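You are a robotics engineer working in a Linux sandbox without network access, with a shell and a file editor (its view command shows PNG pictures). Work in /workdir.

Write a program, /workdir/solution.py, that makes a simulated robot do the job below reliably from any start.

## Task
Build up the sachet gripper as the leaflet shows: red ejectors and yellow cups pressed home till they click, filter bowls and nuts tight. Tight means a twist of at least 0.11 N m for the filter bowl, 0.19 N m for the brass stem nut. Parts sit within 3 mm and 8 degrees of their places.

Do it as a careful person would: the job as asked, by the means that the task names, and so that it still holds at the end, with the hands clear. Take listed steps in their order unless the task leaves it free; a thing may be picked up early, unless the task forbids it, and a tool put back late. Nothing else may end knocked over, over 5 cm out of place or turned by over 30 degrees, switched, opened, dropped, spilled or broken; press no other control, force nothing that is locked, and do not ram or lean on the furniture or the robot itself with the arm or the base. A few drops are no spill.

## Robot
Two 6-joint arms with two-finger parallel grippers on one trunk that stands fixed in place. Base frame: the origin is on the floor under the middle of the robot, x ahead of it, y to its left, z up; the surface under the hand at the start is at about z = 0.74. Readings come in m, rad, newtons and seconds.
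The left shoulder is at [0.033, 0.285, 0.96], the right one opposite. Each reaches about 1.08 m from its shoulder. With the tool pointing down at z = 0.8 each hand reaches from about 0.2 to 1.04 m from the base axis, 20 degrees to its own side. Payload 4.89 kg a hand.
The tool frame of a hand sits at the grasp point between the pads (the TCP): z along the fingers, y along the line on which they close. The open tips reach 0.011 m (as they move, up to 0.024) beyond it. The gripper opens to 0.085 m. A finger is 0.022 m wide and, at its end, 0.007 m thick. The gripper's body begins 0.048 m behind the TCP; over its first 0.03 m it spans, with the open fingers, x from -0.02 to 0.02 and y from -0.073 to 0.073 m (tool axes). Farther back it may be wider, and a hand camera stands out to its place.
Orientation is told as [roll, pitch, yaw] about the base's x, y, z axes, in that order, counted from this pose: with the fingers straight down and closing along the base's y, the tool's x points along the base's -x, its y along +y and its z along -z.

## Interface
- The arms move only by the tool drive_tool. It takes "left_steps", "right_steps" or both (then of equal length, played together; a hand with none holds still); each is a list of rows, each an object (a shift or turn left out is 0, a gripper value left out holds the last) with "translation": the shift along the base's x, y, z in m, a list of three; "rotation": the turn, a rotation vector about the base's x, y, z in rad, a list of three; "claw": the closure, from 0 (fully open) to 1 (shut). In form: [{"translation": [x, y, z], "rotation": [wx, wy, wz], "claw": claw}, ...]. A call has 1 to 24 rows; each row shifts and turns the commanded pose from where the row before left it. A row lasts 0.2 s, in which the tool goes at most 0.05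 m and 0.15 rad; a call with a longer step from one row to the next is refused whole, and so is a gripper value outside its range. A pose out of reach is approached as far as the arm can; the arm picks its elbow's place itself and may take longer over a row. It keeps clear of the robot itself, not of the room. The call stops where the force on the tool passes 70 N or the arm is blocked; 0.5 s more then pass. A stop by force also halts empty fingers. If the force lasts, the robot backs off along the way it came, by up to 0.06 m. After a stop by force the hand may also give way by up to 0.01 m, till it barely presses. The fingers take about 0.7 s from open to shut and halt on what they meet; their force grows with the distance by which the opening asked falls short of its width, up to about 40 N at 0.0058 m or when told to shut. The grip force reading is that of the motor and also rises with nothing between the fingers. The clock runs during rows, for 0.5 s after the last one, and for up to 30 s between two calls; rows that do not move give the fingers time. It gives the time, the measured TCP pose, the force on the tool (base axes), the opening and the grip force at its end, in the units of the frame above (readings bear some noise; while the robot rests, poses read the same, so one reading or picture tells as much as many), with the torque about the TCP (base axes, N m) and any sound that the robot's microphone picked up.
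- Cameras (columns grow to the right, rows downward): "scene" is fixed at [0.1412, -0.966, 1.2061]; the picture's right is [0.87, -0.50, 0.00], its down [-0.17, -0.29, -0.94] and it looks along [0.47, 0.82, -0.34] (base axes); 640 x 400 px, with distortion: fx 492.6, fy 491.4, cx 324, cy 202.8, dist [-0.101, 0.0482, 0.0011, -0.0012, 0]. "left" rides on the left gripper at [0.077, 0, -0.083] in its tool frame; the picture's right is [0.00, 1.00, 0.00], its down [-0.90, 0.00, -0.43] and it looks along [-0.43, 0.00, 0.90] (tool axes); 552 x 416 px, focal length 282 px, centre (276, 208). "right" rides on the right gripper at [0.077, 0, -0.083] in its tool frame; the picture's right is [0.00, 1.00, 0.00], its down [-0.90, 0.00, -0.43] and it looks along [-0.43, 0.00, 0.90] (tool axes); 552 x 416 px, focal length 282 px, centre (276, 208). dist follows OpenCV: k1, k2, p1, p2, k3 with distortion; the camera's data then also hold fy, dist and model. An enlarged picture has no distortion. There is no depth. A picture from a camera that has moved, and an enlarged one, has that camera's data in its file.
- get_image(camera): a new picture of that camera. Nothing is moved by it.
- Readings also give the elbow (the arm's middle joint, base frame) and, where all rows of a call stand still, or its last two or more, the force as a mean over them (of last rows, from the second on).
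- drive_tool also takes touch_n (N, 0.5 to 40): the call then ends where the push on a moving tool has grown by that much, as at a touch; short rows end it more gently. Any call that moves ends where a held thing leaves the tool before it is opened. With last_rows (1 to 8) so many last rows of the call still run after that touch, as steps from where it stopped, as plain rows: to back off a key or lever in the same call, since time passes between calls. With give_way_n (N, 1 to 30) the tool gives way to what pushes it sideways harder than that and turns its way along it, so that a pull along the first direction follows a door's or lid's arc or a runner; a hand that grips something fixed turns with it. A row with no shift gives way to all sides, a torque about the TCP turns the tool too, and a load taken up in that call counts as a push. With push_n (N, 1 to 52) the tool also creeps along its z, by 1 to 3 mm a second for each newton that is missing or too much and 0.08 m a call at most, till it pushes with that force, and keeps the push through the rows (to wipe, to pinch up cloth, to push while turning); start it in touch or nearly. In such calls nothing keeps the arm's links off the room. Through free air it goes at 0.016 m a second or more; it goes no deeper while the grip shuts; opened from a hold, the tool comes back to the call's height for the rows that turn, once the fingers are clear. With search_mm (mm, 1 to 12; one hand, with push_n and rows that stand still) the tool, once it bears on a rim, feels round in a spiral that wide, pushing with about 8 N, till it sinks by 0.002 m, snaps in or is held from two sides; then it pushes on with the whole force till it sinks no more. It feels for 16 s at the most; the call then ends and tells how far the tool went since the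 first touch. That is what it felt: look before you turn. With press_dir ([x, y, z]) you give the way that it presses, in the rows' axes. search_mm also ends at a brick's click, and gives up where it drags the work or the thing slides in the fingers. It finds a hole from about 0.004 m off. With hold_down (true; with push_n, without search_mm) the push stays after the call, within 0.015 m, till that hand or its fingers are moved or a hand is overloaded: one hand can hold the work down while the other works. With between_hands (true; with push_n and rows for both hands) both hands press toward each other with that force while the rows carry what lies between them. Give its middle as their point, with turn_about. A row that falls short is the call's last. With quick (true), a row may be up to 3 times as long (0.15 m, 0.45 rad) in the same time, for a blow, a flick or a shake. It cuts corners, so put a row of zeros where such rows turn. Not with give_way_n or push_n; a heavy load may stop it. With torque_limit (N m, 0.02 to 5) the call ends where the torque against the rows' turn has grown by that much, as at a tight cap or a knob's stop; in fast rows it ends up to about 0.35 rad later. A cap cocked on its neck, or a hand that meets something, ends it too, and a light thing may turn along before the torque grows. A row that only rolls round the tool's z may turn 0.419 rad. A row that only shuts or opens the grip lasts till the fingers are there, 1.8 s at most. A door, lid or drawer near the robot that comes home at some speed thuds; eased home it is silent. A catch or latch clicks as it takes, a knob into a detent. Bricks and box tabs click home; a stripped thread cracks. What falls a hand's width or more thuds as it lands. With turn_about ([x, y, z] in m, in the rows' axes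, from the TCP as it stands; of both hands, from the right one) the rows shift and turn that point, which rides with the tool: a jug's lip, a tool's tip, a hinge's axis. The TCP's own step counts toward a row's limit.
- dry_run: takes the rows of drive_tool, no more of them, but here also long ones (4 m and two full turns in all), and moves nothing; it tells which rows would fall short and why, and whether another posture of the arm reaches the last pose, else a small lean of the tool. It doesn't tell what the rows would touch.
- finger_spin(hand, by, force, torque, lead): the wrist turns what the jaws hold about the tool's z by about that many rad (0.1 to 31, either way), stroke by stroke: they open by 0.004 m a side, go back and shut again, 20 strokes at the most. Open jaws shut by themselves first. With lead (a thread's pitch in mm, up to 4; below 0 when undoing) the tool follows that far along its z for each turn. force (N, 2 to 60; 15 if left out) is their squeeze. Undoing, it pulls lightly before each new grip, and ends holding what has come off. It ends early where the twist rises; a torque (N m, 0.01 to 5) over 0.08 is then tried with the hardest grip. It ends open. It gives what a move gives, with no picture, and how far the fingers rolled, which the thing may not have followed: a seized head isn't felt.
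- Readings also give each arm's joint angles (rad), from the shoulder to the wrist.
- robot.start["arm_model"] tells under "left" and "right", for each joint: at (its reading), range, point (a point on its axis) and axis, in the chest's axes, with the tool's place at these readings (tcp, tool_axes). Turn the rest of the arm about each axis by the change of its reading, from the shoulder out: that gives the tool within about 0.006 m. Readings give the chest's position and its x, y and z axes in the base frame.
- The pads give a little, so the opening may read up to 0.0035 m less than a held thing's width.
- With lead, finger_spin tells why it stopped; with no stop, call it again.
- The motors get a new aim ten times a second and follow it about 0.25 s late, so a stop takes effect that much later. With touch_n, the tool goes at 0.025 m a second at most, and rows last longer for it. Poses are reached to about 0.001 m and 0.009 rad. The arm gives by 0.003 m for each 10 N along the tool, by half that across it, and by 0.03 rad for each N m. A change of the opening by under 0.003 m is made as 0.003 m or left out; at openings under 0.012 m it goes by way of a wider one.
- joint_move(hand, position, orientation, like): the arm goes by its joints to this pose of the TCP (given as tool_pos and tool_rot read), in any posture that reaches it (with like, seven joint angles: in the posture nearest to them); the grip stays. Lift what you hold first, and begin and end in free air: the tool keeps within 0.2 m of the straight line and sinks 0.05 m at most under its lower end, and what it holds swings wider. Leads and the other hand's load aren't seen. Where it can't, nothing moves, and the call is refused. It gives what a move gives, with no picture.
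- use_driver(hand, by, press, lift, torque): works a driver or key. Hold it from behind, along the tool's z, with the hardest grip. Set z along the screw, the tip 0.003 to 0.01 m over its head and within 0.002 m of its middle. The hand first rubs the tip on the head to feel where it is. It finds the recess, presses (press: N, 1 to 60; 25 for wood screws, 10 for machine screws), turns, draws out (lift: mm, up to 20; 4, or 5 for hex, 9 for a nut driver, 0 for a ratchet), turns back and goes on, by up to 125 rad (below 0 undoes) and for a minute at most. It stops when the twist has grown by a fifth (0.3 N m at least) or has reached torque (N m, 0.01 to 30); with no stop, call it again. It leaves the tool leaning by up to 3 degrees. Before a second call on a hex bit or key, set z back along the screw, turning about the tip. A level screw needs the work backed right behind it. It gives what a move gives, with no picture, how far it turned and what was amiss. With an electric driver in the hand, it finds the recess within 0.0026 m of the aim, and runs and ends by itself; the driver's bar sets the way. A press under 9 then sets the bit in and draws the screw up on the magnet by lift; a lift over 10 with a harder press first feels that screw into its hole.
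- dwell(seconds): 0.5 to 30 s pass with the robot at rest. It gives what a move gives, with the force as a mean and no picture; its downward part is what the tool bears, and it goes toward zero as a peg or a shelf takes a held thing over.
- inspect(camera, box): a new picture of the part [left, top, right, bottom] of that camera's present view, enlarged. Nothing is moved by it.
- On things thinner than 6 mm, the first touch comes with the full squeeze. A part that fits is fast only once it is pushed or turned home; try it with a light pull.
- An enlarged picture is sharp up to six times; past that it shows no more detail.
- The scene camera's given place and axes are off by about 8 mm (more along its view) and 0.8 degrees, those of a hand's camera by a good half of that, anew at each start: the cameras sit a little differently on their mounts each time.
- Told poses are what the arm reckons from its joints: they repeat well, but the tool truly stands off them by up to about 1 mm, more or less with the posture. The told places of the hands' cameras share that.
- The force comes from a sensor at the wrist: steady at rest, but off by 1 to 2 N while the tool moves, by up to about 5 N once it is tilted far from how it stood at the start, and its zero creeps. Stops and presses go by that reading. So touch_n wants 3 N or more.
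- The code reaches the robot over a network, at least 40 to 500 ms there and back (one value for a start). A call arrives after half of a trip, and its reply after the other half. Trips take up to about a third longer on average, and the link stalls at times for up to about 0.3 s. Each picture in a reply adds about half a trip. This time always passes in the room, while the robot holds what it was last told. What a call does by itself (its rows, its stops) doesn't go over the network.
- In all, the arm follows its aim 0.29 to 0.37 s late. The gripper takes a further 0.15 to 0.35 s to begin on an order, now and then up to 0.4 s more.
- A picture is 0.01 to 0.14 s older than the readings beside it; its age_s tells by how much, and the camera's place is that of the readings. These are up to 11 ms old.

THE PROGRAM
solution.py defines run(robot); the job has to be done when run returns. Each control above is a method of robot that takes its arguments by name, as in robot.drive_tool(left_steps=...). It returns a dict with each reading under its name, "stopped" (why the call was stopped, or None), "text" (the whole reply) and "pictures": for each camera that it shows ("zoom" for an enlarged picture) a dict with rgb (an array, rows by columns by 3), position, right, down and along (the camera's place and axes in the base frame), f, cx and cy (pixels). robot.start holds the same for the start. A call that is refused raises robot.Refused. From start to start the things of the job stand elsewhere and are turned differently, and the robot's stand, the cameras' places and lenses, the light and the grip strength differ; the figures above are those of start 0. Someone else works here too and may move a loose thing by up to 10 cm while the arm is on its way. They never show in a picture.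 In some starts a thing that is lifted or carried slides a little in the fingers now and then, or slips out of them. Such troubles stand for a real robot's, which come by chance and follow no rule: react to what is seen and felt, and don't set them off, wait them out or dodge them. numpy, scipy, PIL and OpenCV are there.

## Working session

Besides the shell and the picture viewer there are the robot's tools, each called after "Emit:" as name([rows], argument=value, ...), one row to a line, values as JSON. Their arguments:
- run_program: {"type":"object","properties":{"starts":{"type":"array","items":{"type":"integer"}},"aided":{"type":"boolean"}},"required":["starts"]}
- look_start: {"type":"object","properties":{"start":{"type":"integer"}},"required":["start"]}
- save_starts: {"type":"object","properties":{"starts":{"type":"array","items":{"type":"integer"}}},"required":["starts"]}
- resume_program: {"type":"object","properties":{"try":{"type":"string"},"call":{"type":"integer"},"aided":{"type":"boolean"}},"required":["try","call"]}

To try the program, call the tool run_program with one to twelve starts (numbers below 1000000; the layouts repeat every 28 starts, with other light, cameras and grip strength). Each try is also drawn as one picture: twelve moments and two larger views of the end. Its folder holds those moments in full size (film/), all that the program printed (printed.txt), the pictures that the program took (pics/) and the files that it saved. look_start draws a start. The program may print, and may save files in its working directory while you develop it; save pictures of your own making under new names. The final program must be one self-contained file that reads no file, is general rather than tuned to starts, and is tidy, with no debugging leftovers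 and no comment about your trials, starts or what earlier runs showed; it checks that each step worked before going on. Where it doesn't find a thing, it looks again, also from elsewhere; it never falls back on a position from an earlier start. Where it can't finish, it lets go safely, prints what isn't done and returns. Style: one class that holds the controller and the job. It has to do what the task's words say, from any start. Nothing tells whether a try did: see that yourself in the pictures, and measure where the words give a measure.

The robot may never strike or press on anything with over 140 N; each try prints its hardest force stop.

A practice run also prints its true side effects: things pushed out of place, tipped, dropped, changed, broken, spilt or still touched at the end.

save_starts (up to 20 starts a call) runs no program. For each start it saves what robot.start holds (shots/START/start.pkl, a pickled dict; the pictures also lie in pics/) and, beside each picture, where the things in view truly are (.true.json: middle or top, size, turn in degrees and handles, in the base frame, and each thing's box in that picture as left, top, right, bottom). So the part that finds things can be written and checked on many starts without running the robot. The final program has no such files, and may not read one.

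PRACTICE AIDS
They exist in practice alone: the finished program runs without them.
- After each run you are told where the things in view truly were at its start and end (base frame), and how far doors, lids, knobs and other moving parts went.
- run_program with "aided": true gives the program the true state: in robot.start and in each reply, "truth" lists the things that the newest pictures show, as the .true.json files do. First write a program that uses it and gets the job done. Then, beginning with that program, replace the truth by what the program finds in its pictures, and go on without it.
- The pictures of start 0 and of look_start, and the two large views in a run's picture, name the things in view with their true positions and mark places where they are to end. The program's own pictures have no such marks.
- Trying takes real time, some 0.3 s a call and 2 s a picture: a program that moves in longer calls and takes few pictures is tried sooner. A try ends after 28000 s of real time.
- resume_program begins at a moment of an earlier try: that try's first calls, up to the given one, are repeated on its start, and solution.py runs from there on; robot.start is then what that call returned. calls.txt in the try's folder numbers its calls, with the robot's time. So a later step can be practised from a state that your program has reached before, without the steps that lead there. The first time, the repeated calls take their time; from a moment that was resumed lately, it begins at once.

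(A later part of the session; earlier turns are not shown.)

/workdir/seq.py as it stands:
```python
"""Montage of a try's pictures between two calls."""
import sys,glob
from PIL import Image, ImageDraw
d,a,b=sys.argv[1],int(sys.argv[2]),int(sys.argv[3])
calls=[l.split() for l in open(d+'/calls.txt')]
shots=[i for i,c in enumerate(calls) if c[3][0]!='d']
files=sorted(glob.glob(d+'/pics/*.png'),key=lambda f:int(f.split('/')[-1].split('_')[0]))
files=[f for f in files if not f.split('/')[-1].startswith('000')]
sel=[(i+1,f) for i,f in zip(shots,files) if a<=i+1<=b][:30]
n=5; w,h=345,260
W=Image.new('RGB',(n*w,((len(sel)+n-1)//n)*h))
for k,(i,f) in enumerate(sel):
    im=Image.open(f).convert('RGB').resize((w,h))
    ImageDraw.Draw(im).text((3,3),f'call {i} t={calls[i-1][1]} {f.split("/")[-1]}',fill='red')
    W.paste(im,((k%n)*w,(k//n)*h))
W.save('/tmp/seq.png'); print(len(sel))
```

View /workdir/runs/037_start226/film.png

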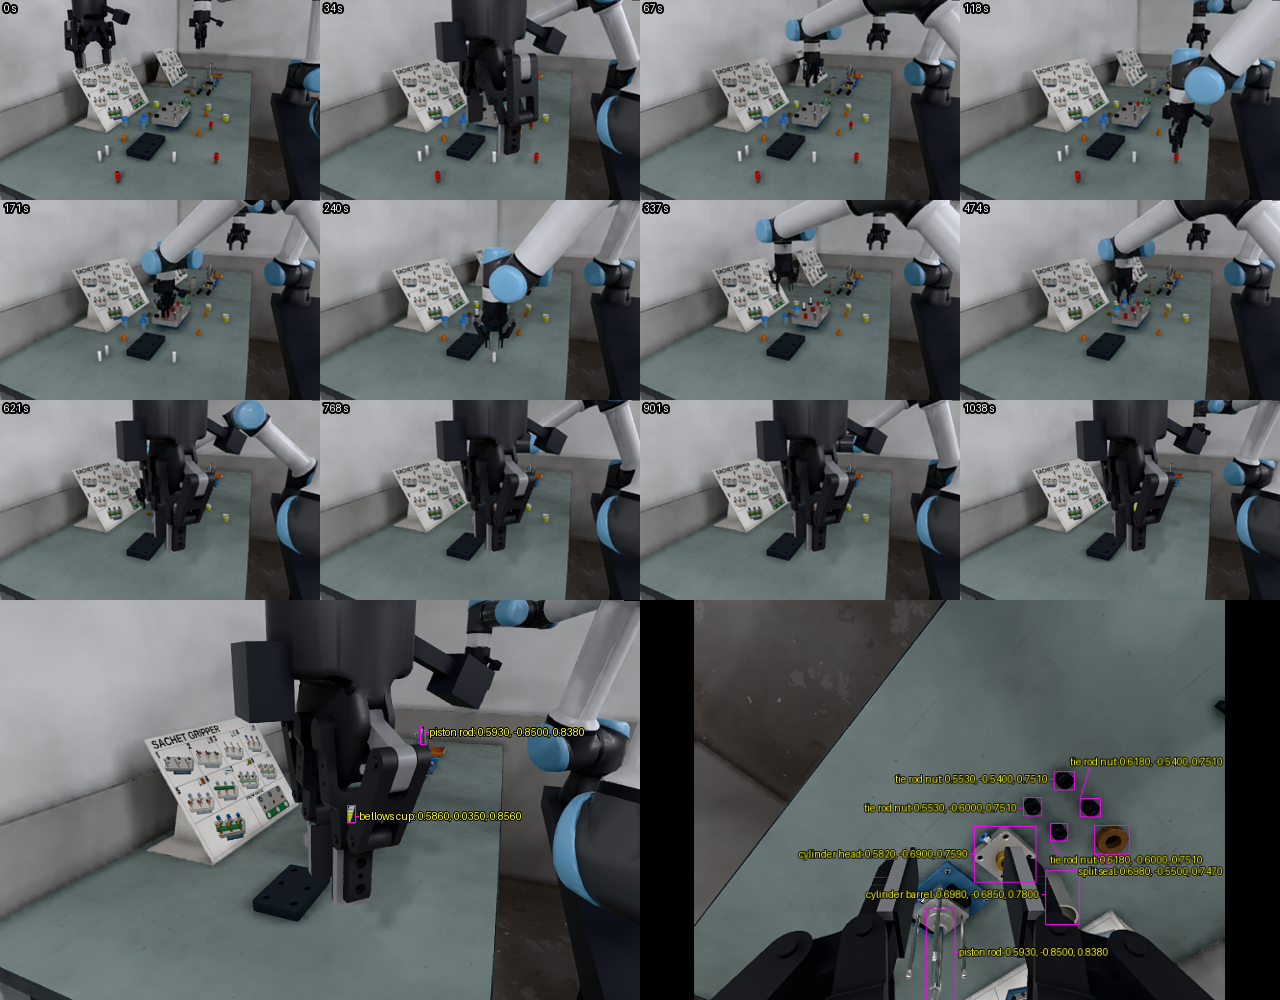

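View /tmp/ev.png

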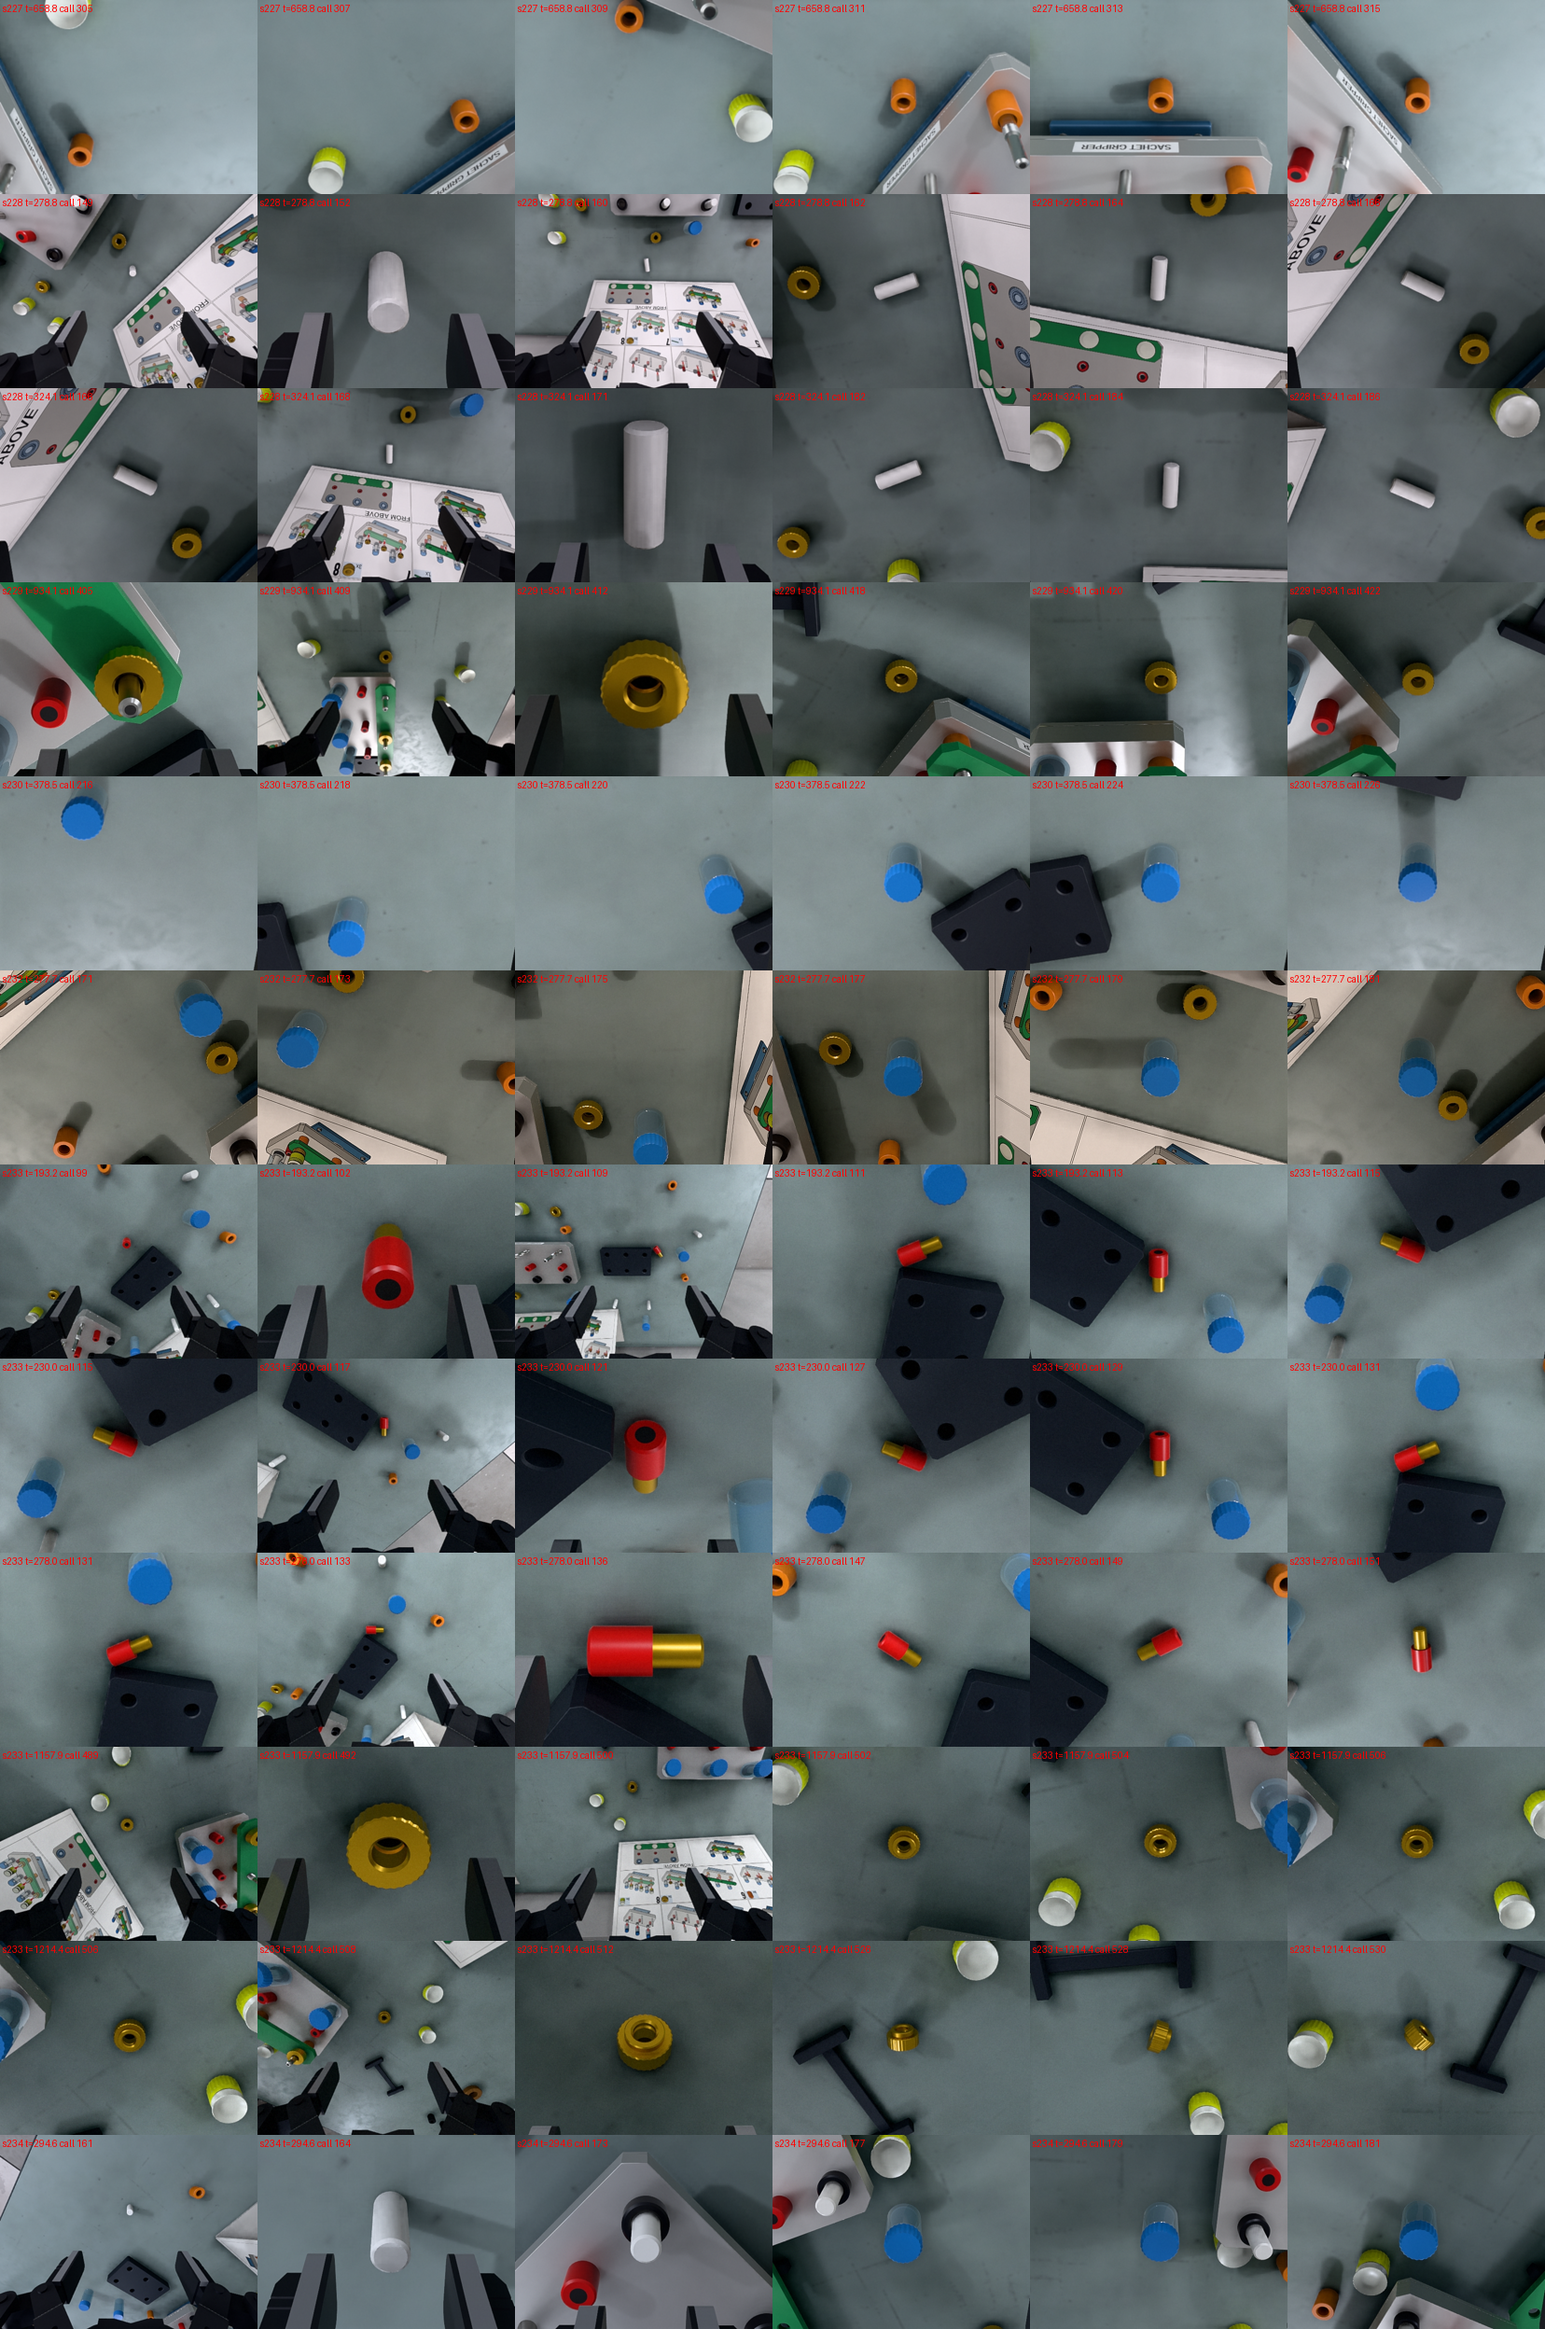

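```bash
cd /workdir; python3 - <<'E'
import glob
from PIL import Image, ImageDraw
W=Image.new('RGB',(4*480,4*362))
for r,s in enumerate([226,228,231,227]):
    fs=sorted(glob.glob(f'runs/037_start{s}/pics/*.png'),key=lambda f:int(f.split('/')[-1].split('_')[0]))
    for k,f in enumerate([fs[-4],fs[-3],fs[-2],fs[-1]]):
        im=Image.open(f).convert('RGB').resize((480,362)); ImageDraw.Draw(im).text((3,3),f'{s} '+f.split('/')[-1],fill='red'); W.paste(im,(k*480,r*362))
W.save('/tmp/l.png')
E
python3 seq.py runs/037_start229 400 440; sed -n 405,425p runs/037_start229/calls.txt
```

```text
10
405 903.1 s inspect
406 904.5 s drive_tool
407 908.6 s drive_tool
408 913.1 s drive_tool
409 913.3 s get_image
410 915.6 s drive_tool
411 921.5 s drive_tool
412 921.8 s inspect
413 923.9 s drive_tool
414 925.4 s drive_tool
415 926.5 s drive_tool
416 931.0 s drive_tool
417 933.9 s drive_tool
418 934.1 s inspect
419 936.7 s drive_tool
420 937.0 s inspect
421 939.5 s drive_tool
422 939.8 s inspect
423 947.2 s drive_tool
424 947.4 s get_image
425 951.3 s drive_tool
```

View /tmp/l.png

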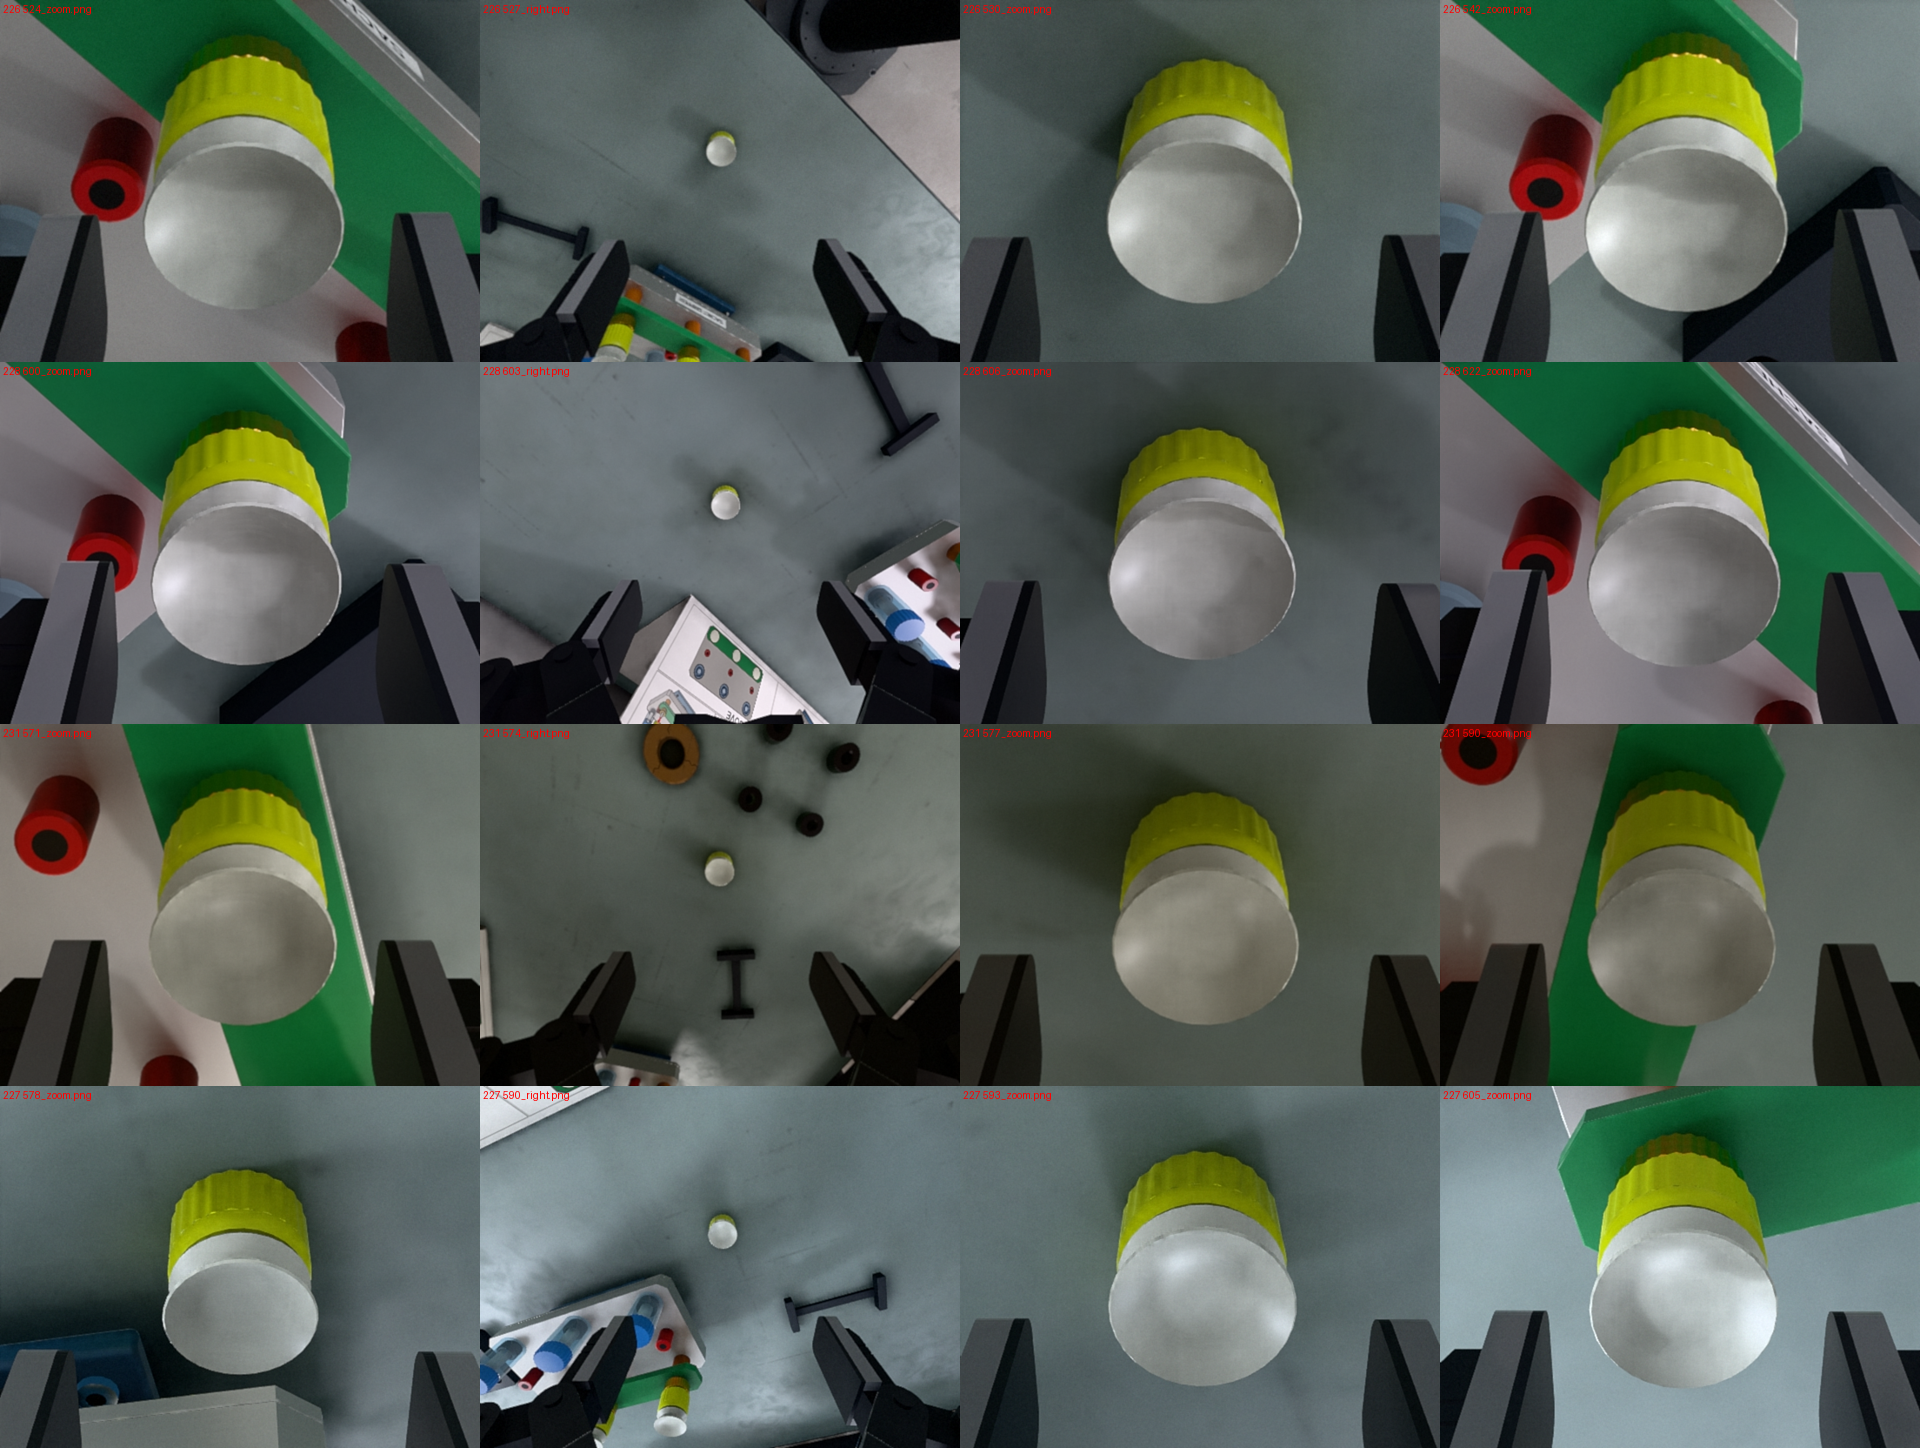

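```bash
cd /workdir; sed -n 1,330p src/g_job.py
```

```text
    # ------------------------------------------------------- taking and carrying

    def look_at(self, hand, part):
        """Checks a part in a close picture and, if it stands, measures it again."""
        view = self.close_up(hand, self.body(part))
        if self.upright(part) and abs(self.pitch[hand]) < 0.45:
            seen = self.measure(view, part, self.hidden(view, part.foot[2]))
            self.trace("look", view, seen, seen.foot - part.foot)
            if seen.quality > 0.5 and seen.cover > 0.3 and seen.shift < 0.005:
                part.foot, part.axes = seen.foot, seen.axes
                return True
        return part.examined and not self.is_gone(view, part)

    def close_on(self, hand, part, grasp):
        """Goes down to a part and shuts the fingers; True if they hold its width."""
        before = part.axes
        if not (self.travel(hand, np.r_[grasp.ready[:2], max(HOVER, grasp.ready[2])],
                            grasp.yaw, grasp.pitch, grasp.gap)
                and not self.move(hand, grasp.ready, touch_n=8) and self.look_at(hand, part)):
            return False
        aim = part.foot + grasp.offset
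        yaw = grasp.yaw + Rotation.from_matrix(part.axes @ before.T).as_rotvec()[2]
        touched = self.move(hand, aim, yaw=yaw, step=0.01, touch_n=6)
        if np.linalg.norm(self.tcp(hand) - aim) > (0.002 if touched else 0.004):
            return False
        if touched:
            self.move(hand, self.tcp(hand) - 0.0015 * self.axes(hand)[:, 2])
        self.drive(hand, [self.claw(0)])
        least = PLATE.height - 0.001 if part.kind is PLATE else grasp.width     # it may be on edge
        if least - 0.003 < self.gap(hand) < grasp.width + 0.003:
            return True
        self.drive(hand, [self.claw(grasp.gap)])
        return False

    def pick(self, hand, part, grasp):
        """Looks at a part from above and takes it in the fingers; False if that failed."""
        self.travel(hand, self.within_reach(hand, np.r_[part.foot[:2], HOVER + 0.01]), grasp.yaw,
                    gap=OPEN)
        part.worth = 0.0
        self.note(self.photograph(hand))
        part.doubt |= part.worth == 0 and not part.examined
        if part.doubt or not any(other is part for other in self.loose):
            return False
        grasp = self.plan_grasp(hand, part)
        self.trace("grasp", hand, part, grasp)
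        if grasp is None:
            return False
        if not self.close_on(hand, part, grasp):
            self.withdraw(hand)
            part.doubt = True
            part.tried.append(grasp)
            return False
        self.forget(part)
        on_edge = self.gap(hand) < grasp.width - 0.003
        lean = 0.0 if grasp.lean is None and (on_edge or not self.upright(part)) else grasp.lean
        at, axes, part = self.tcp(hand), self.axes(hand), self.squared(part)
        foot = (part.foot - at) @ axes - [0, (self.middle(part) - at) @ axes[:, 1], 0]
        swings = np.linalg.norm(self.body(part) - at, axis=1).max()
        self.load = SimpleNamespace(
            hand=hand, kind=part.kind, foot=foot, axes=axes.T @ part.axes, on_edge=on_edge,
            width=PLATE.height - 0.001 if on_edge else self.gap(hand), lean=lean,
            level=CLEAR + (foot[2] if lean is None else swings), clicked=False, tare=0.0)
        shift = self.way_out(hand, part)
        if shift.any():
            self.move(hand, at + 0.002 * UP, at + 0.002 * UP + shift, step=0.005, touch_n=10)
        return True

    def lift(self):
        """Raises the load, off the block with no more than a light pull; False if it holds fast."""
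        hand = self.load.hand
        gently = {"touch_n": 15} if self.height() > -0.02 else {}
        return not self.move(hand, np.r_[self.tcp(hand)[:2], self.load.level], step=0.03, **gently)

    def way_out(self, hand, part):
        """The shift that brings a part, and the fingers on it, out from under the block's edge."""
        pads = np.array(list(product((-PAD, PAD), (-1, 1), self.tip(0) - np.array([0, 0.03]))))
        pads[:, 1] *= self.gap(hand) / 2 + 0.008
        points = np.vstack([self.shell(part), pads @ self.axes(hand).T + self.tcp(hand)])
        points = points[points[:, 2] < DECK - 0.005]
        if self.block_distance(hand, points).min(initial=1) > 0.004:
            return np.zeros(3)
        others = KDTree(self.shell(self.fixtures(hand)[1], *self.loose)[:, :2])
        shifts = [length * self.turn(angle)[:, 0] for length in np.arange(0.005, 0.1, 0.005)
                  for angle in np.arange(16) * np.pi / 8]
        return min((shift for shift in shifts
                    if self.block_distance(hand, points + shift).min() > 0.005),
                   key=lambda shift: np.linalg.norm(shift) + 10 * sum(
                       max(0.003 - others.query((points + share * shift)[:, :2])[0].min(), 0)
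                       for share in (0.5, 1)), default=np.zeros(3))

    def carried(self):
        """The load's foot."""
        return self.tcp(self.load.hand) + self.axes(self.load.hand) @ self.load.foot

    def hand_for(self, foot, yaw):
        """The TCP that puts the load's foot there, at the tool's present pitch."""
        return foot - self.turn(yaw, self.pitch[self.load.hand]) @ DOWN @ self.load.foot

    def bring(self, foot, yaw, **options):
        return self.move(self.load.hand, self.hand_for(foot, yaw), yaw=yaw, **options)

    def carry(self, foot, yaw, pitch=0.0):
        """Takes the load to above a place; True if it got there."""
        point = foot - self.turn(yaw, pitch) @ DOWN @ self.load.foot
        return self.travel(self.load.hand, np.r_[point[:2], self.load.level], yaw, pitch)

    def let_go(self):
        load, self.load = self.load, None
        self.drive(load.hand, [self.claw(max(load.width, self.gap(load.hand)) + 0.01)])
        self.withdraw(load.hand)

    def tip_over(self):
        """Lets go of a plate that stands on edge on the bench, and pushes it over with a finger."""
        hand, self.load = self.load.hand, None
        self.drive(hand, [self.claw(0.04)])
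        at = np.r_[self.tcp(hand)[:2], BENCH + 0.028 + self.tip(0.04)]
        self.move(hand, at, at + 0.035 * self.axes(hand)[:, 1], step=0.005, touch_n=6)
        self.withdraw(hand)

    def leave(self, part):
        """Lets go of the load about where that part is, to have a good look at it later."""
        self.let_go()
        part.doubt, part.sure = True, 1.0
        self.loose.append(part)

    def withdraw(self, hand):
        """Backs out from under whatever of the block may be overhead, then rises."""
        at, along = self.tcp(hand), self.axes(hand)[:, 2]
        if self.pitch[hand] and at[2] < DECK + 0.025 and self.block_distance(hand, at) < 0.05:
            self.move(hand, at + along * (DECK + 0.025 - at[2]) / along[2], step=0.03)
        if at[2] < HOVER:
            self.move(hand, np.r_[self.tcp(hand)[:2], HOVER])

    def set_down(self, index):
        """Puts the load on a free spot of the bench, the better way up, to be taken afresh."""
        load = self.load
        pitch = load.lean or 0.0
        part, yaw = self.plan_rest(index, pitch)
        self.trace("rest", part, yaw, pitch)
        aside = load.on_edge * PLATE.radius * self.turn(yaw)[:, 1]
        self.carry(part.foot - aside, yaw, pitch)
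        self.bring(part.foot - aside + (0.008 + load.on_edge * PLATE.radius) * UP, yaw, touch_n=6)
        self.bring(part.foot - aside - 0.005 * UP, yaw, step=0.002, touch_n=3.5)
        part.foot[:2] = (self.carried() + aside)[:2]
        if load.on_edge:
            self.tip_over()
        else:
            self.let_go()
        part = self.righted(part)
        part.sure, part.examined = 1.0, part.kind is PLATE
        part.doubt |= load.on_edge
        self.loose.append(part)

    def drag(self, part):
        """Draws a part along under the shut fingertips; False if there is no way to."""
        hand = self.nearer_hand(self.middle(part))
        way = None if part.kind is PLATE else self.plan_drag(hand, part)
        self.trace("drag", hand, part, way, way and way.shift)
        if way is None:
            return False
        if (self.travel(hand, np.r_[way.tcp[:2], HOVER], way.yaw, gap=0)
                and not self.move(hand, way.tcp + 0.006 * UP, touch_n=6)):
            self.move(hand, way.tcp - 0.004 * UP, step=0.002, touch_n=4)
            self.move(hand, self.tcp(hand) + way.shift, step=0.003, push_n=7, touch_n=15)
            part.foot = part.foot + 0.7 * way.shift
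        self.withdraw(hand)
        part.doubt = True
        part.drawn.append(way.angle)
        return True

    # ------------------------------------------------------------------ fitting

    def height(self):
        """The load's foot above the deck."""
        return self.carried()[2] - DECK

    def press(self, force, rows, **options):
        self.drive(self.load.hand, [{}] * rows, push_n=force, **options)

    def enter(self, place, yaw):
        """Lowers the load into or onto its counterpart, feeling for the way where it bears."""
        kind = self.load.kind
        snaps = kind.rest > kind.seat and not kind.lead
        above = np.r_[place[:2], DECK + kind.entry + 0.005]
        if self.bring(above, yaw, touch_n=5):
            return False
        if np.linalg.norm(self.carried()[:2] - place[:2]) > 0.0005:
            self.bring(above, yaw)
        # What stays a little high after feeling round has slid down in the fingers.
        leeways = (-0.001, -0.001, 0.004) if snaps else (0.002, 0.006, 0.006)
        for width, leeway in zip((0, 3, 5), leeways):
            if width:
                self.press(9, 3, search_mm=width)
                place = self.carried()
            self.bring(np.r_[place[:2], DECK + kind.rest - 0.004], yaw, step=0.005, touch_n=4)
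            if snaps:
                self.press(12, 6)
            self.trace("enter", kind.name, round(self.height() - kind.rest, 4))
            if self.height() < kind.rest + leeway:
                return True
        return False

    def snap_home(self):
        for force in (27, 32, 38):
            if not self.load.clicked:
                self.press(force, 8)
        self.trace("snap", self.load.clicked, round(self.height() - self.load.kind.seat, 4))
        return self.load.clicked

    def is_tight(self):
        """Turns the load on in small steps till the twist, read at rest, is well over its due."""
        load = self.load
        for _ in range(16):
            self.drive(load.hand, [{"rotation": [0, 0, -0.035]}, {}, {}])
            self.trace("twist", load.kind.name, self.twist(load.hand) - load.tare)
            if self.twist(load.hand) - load.tare > load.kind.torque + 0.06:
                return True
        return False

    def screw_home(self, place, begun=0.0):
        """Runs the load down its thread in long strokes, then tightens it slowly.

        begun is how far it is down already.  If it jams on the way or never gets tight,
        it is unscrewed again.
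        """
        hand, kind = self.load.hand, self.load.kind
        width, grip = 2 * kind.radius, self.tcp(hand)[2] - self.carried()[2]
        free_run = (kind.rest - kind.seat) / kind.lead * 2 * np.pi
        top = self.heading(hand, place) + WRIST

        def stroke(yaw, angle, turned, gap, step=0.41, **options):
            """Grips afresh at that yaw and turns; gives how far, and whether the torque rose."""
            self.roll(hand, yaw - self.yaw(hand), 0.41, [self.claw(width + 0.008)])
            self.load.tare = self.twist(hand)
            level = DECK + kind.rest - kind.lead * np.clip(turned, 0, free_run) / (2 * np.pi)
            square = Rotation.from_matrix(self.turn(yaw) @ DOWN @ self.axes(hand).T)
            shift = np.r_[place[:2], level + grip] - self.tcp(hand)
            self.drive(hand, [{"translation": shift.tolist(),
                               "rotation": square.as_rotvec().tolist()}, self.claw(gap)])
            stopped = self.roll(hand, -angle, step, **options)
            return turned + yaw - self.yaw(hand), "torque" in (stopped or "")

        turned, tight = max(begun, 0) / kind.lead * 2 * np.pi, False
        for _ in range(int(free_run / (2 * WRIST)) + 5):
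            pushing = {"push_n": 4} if turned == 0 else {}
            turned, seated = stroke(top, 2 * WRIST, turned, width - 0.0035,
                                    torque_limit=0.08, **pushing)
            self.trace("stroke", round(turned, 2), round(free_run, 2))
            if seated:
                turned, firm = stroke(min(self.yaw(hand) + 2, top), 1.4, turned, 0, 0.06,
                                      torque_limit=kind.torque + 0.12)
                tight = firm and self.is_tight()
                if tight:
                    break
        if tight and turned > free_run - 2 * np.pi:
            return True
        turned = min(turned, free_run)
        for _ in range(int(turned / (2 * WRIST)) + 2):
            turned, _ = stroke(top - 2 * WRIST, -2 * WRIST, turned, 0)
        return False

    def deliver(self, index):
        """Makes the load fast at its station or, failing that, puts it down for another try."""
        hand, kind = self.load.hand, self.load.kind
        goal = self.station(hand, kind, index)
        yaw = self.plan_fitting(goal) if self.load.lean is None else None
        if yaw is None:
            self.set_down(index)
        elif (self.carry(goal.foot, yaw) and self.enter(goal.foot, yaw)
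              and (self.screw_home(goal.foot) if kind.lead
                   else kind.rest == kind.seat or self.snap_home())):
            self.let_go()
            view = self.close_up(hand, self.body(goal))
            seen = self.measure(view, goal, self.fingers(view))
            self.trace("fitted", view, seen, seen.foot - goal.foot)
            if seen.cover > 0.28:
                self.done.append((kind, index))
            else:
                self.search(kind, goal.foot)
        else:
            self.misses[hand, kind, index] += 1
            if self.lift():
                self.set_down(index)
            else:
                self.leave(goal)

    # ------------------------------------------------------------------ the job

    def missing(self, kind):
        return [index for index in ((0,) if kind is PLATE else (-1, 0, 1))
                if (kind, index) not in self.done]

    def viewpoints(self, near):
        """Places and yaws to look from: round a point, under the block's edge, over the bench."""
        site = self.site("right")
        for yaw in () if near is None else (0.0, 2.1, -2.1):
            yield np.r_[near[:2], 1.03], yaw
        sweep = [site[:2] + offset for offset in ((0.1, 0), (0.1, 0.3), (-0.18, 0.3), (-0.18, 0),
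                                                  (-0.18, -0.35), (0.1, -0.35))]
        for spot in sweep:
            yield np.r_[spot, 1.05], 0.0
        for x, y in ((0.16, -0.14), (0, -0.25), (-0.18, -0.08), (-0.18, 0.08), (0, 0.25),
                     (0.16, 0.14)):
            yield self.on_block(site, [x, y, HOVER - DECK]), site[2] + np.arctan2(-y / 2, -x)
        for yaw, spot in product((1.57, -1.57), sweep):
            yield np.r_[spot, 1.0], yaw

    def search(self, kind, near=None):
        """Looks round till one more part of that kind is found; False if none is."""
        rejected = [np.zeros(3)]
        for point, yaw in self.viewpoints(near):
            hand = self.nearer_hand(point)
            self.travel(hand, self.within_reach(hand, point), yaw, gap=OPEN)
            view = self.photograph(hand)
            self.note(view)
            guesses = [part for part in self.parts(kind) if part.doubt] + sorted(
                self.strays(view, kind), key=lambda part: -part.sure)
            self.trace("guesses", view.id, *guesses)
            for guess in guesses[:3]:
                point = self.middle(guess)
                if np.linalg.norm((rejected - point)[:, :2], axis=1).min() > 0.015:
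                    if self.examine(guess):
                        return True
                    rejected.append(point)
        return False

    def landed(self, part):
        """The open station at which a loose part stands, or None."""
        for index in self.missing(part.kind) if self.upright(part) and not part.doubt else ():
```

```bash
cd /workdir; python3 - <<'E'
import glob
from PIL import Image, ImageDraw
for s in [226,228,231]:
    fs=sorted(glob.glob(f'runs/037_start{s}/pics/*.png'),key=lambda f:int(f.split('/')[-1].split('_')[0]))
    fs=[f for f in fs if not f.split('/')[-1].startswith('000')][14:]
    n=10; W=Image.new('RGB',(n*190,((len(fs)+n-1)//n)*143))
    for k,f in enumerate(fs):
        im=Image.open(f).convert('RGB').resize((190,143)); ImageDraw.Draw(im).text((3,3),f'{s} '+f.split('/')[-1][:3],fill='red'); W.paste(im,(k%n*190,k//n*143))
    W.save(f'/tmp/a{s}.png')
E
sed -n 330,460p src/g_job.py; diff solution.py runs/037_start235/solution.py && echo same
```

```text
        for index in self.missing(part.kind) if self.upright(part) and not part.doubt else ():
            goal = self.station("right", part.kind, index)
            if np.linalg.norm((goal.foot - part.foot)[:2]) < 0.003:
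                return index
        return None

    def count_seated(self, kind):
        """Takes a part with no thread that was found right down on its seat as fitted."""
        for part in () if kind.lead else self.parts(kind):
            index = self.landed(part)
            if index is not None and part.foot[2] < DECK + kind.seat + 0.003:
                self.forget(part)
                self.done.append((kind, index))

    def finish_stuck(self, part):
        """A load that will not lift is screwed home if it has caught on its thread."""
        kind, index = part.kind, self.landed(part)
        if kind.lead and index is not None and self.screw_home(
                self.station(self.load.hand, kind, index).foot, kind.rest - self.height()):
            self.let_go()
            self.done.append((kind, index))
        else:
            self.leave(part)

    def fetch(self, hand, part, grasp):
        """Takes a part and lifts it; True if it then hangs in the fingers."""
        if not self.pick(hand, part, grasp):
            return False
        if self.lift():
            return True
        self.finish_stuck(part)
        return False

    def make_room(self, part, grasp):
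        """For a part that is hard to take: puts a neighbour away or, failing that, drags it clear.

        False if the grasp is to be tried as it is.
        """
        cramped = grasp is None or grasp.cramped
        other = self.blocker(part) if cramped else None
        self.trace("blocker", cramped, other)
        if other is None:
            patience = len(part.drawn) + (1 if cramped else 2)
            return (grasp is None or len(part.tried) >= patience) and self.drag(part)
        if other.doubt:
            self.examine(other)
        else:
            _, index, hand, grasp = self.choose([other], [0])
            if self.fetch(hand, other, grasp):
                self.set_down(index)
        return True

    def advance(self, kind):
        """One move toward having all parts of that kind fitted."""
        parts = self.parts(kind)[:len(self.missing(kind))]
        if not parts:
            if not (self.search(kind) or self.search(kind)):
                raise self.GiveUp(f"no further {kind.name} was found")
        elif parts[-1].doubt:
            self.examine(next(part for part in parts if part.doubt))
        else:
            part, index, hand, grasp = self.choose(parts, self.missing(kind))
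            try:
                if not self.make_room(part, grasp):
                    part.doubt = grasp is None
                    if grasp and self.fetch(hand, part, grasp):
                        self.deliver(index)
            except self.Dropped:
                self.trace("dropped")
                lost, near = self.load.kind, self.carried()
                self.let_go()
                self.search(lost, near)
        self.count_seated(kind)

    def retire(self):
        """Lowers what is still held till it bears, lets it go, and takes the arm away."""
        if self.load is not None:
            hand, sink = self.load.hand, self.carried()[2] - BENCH
            with suppress(self.Dropped):
                self.move(hand, self.tcp(hand) - sink * UP, touch_n=4)
            self.let_go()
        if self.active is not None:
            self.withdraw(self.active)
            self.park(self.active)

    def run(self):
        try:
            self.survey()
            for kind in STEPS:
                fruitless = 0
                while self.missing(kind):
                    count = len(self.done)
                    self.advance(kind)
                    fruitless = 0 if len(self.done) > count else fruitless + 1
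                    if fruitless > 36:
                        raise self.GiveUp(f"a {kind.name} could not be fitted")
        except (self.GiveUp, self.robot.Refused) as reason:
            print(f"Stopped: {reason}. Not fitted:", ", ".join(
                f"{len(self.missing(kind))} x {kind.name}" for kind in STEPS if self.missing(kind)))
        with suppress(self.robot.Refused):
            self.retire()


def run(robot):
    SachetGripperJob(robot).run()
same
```

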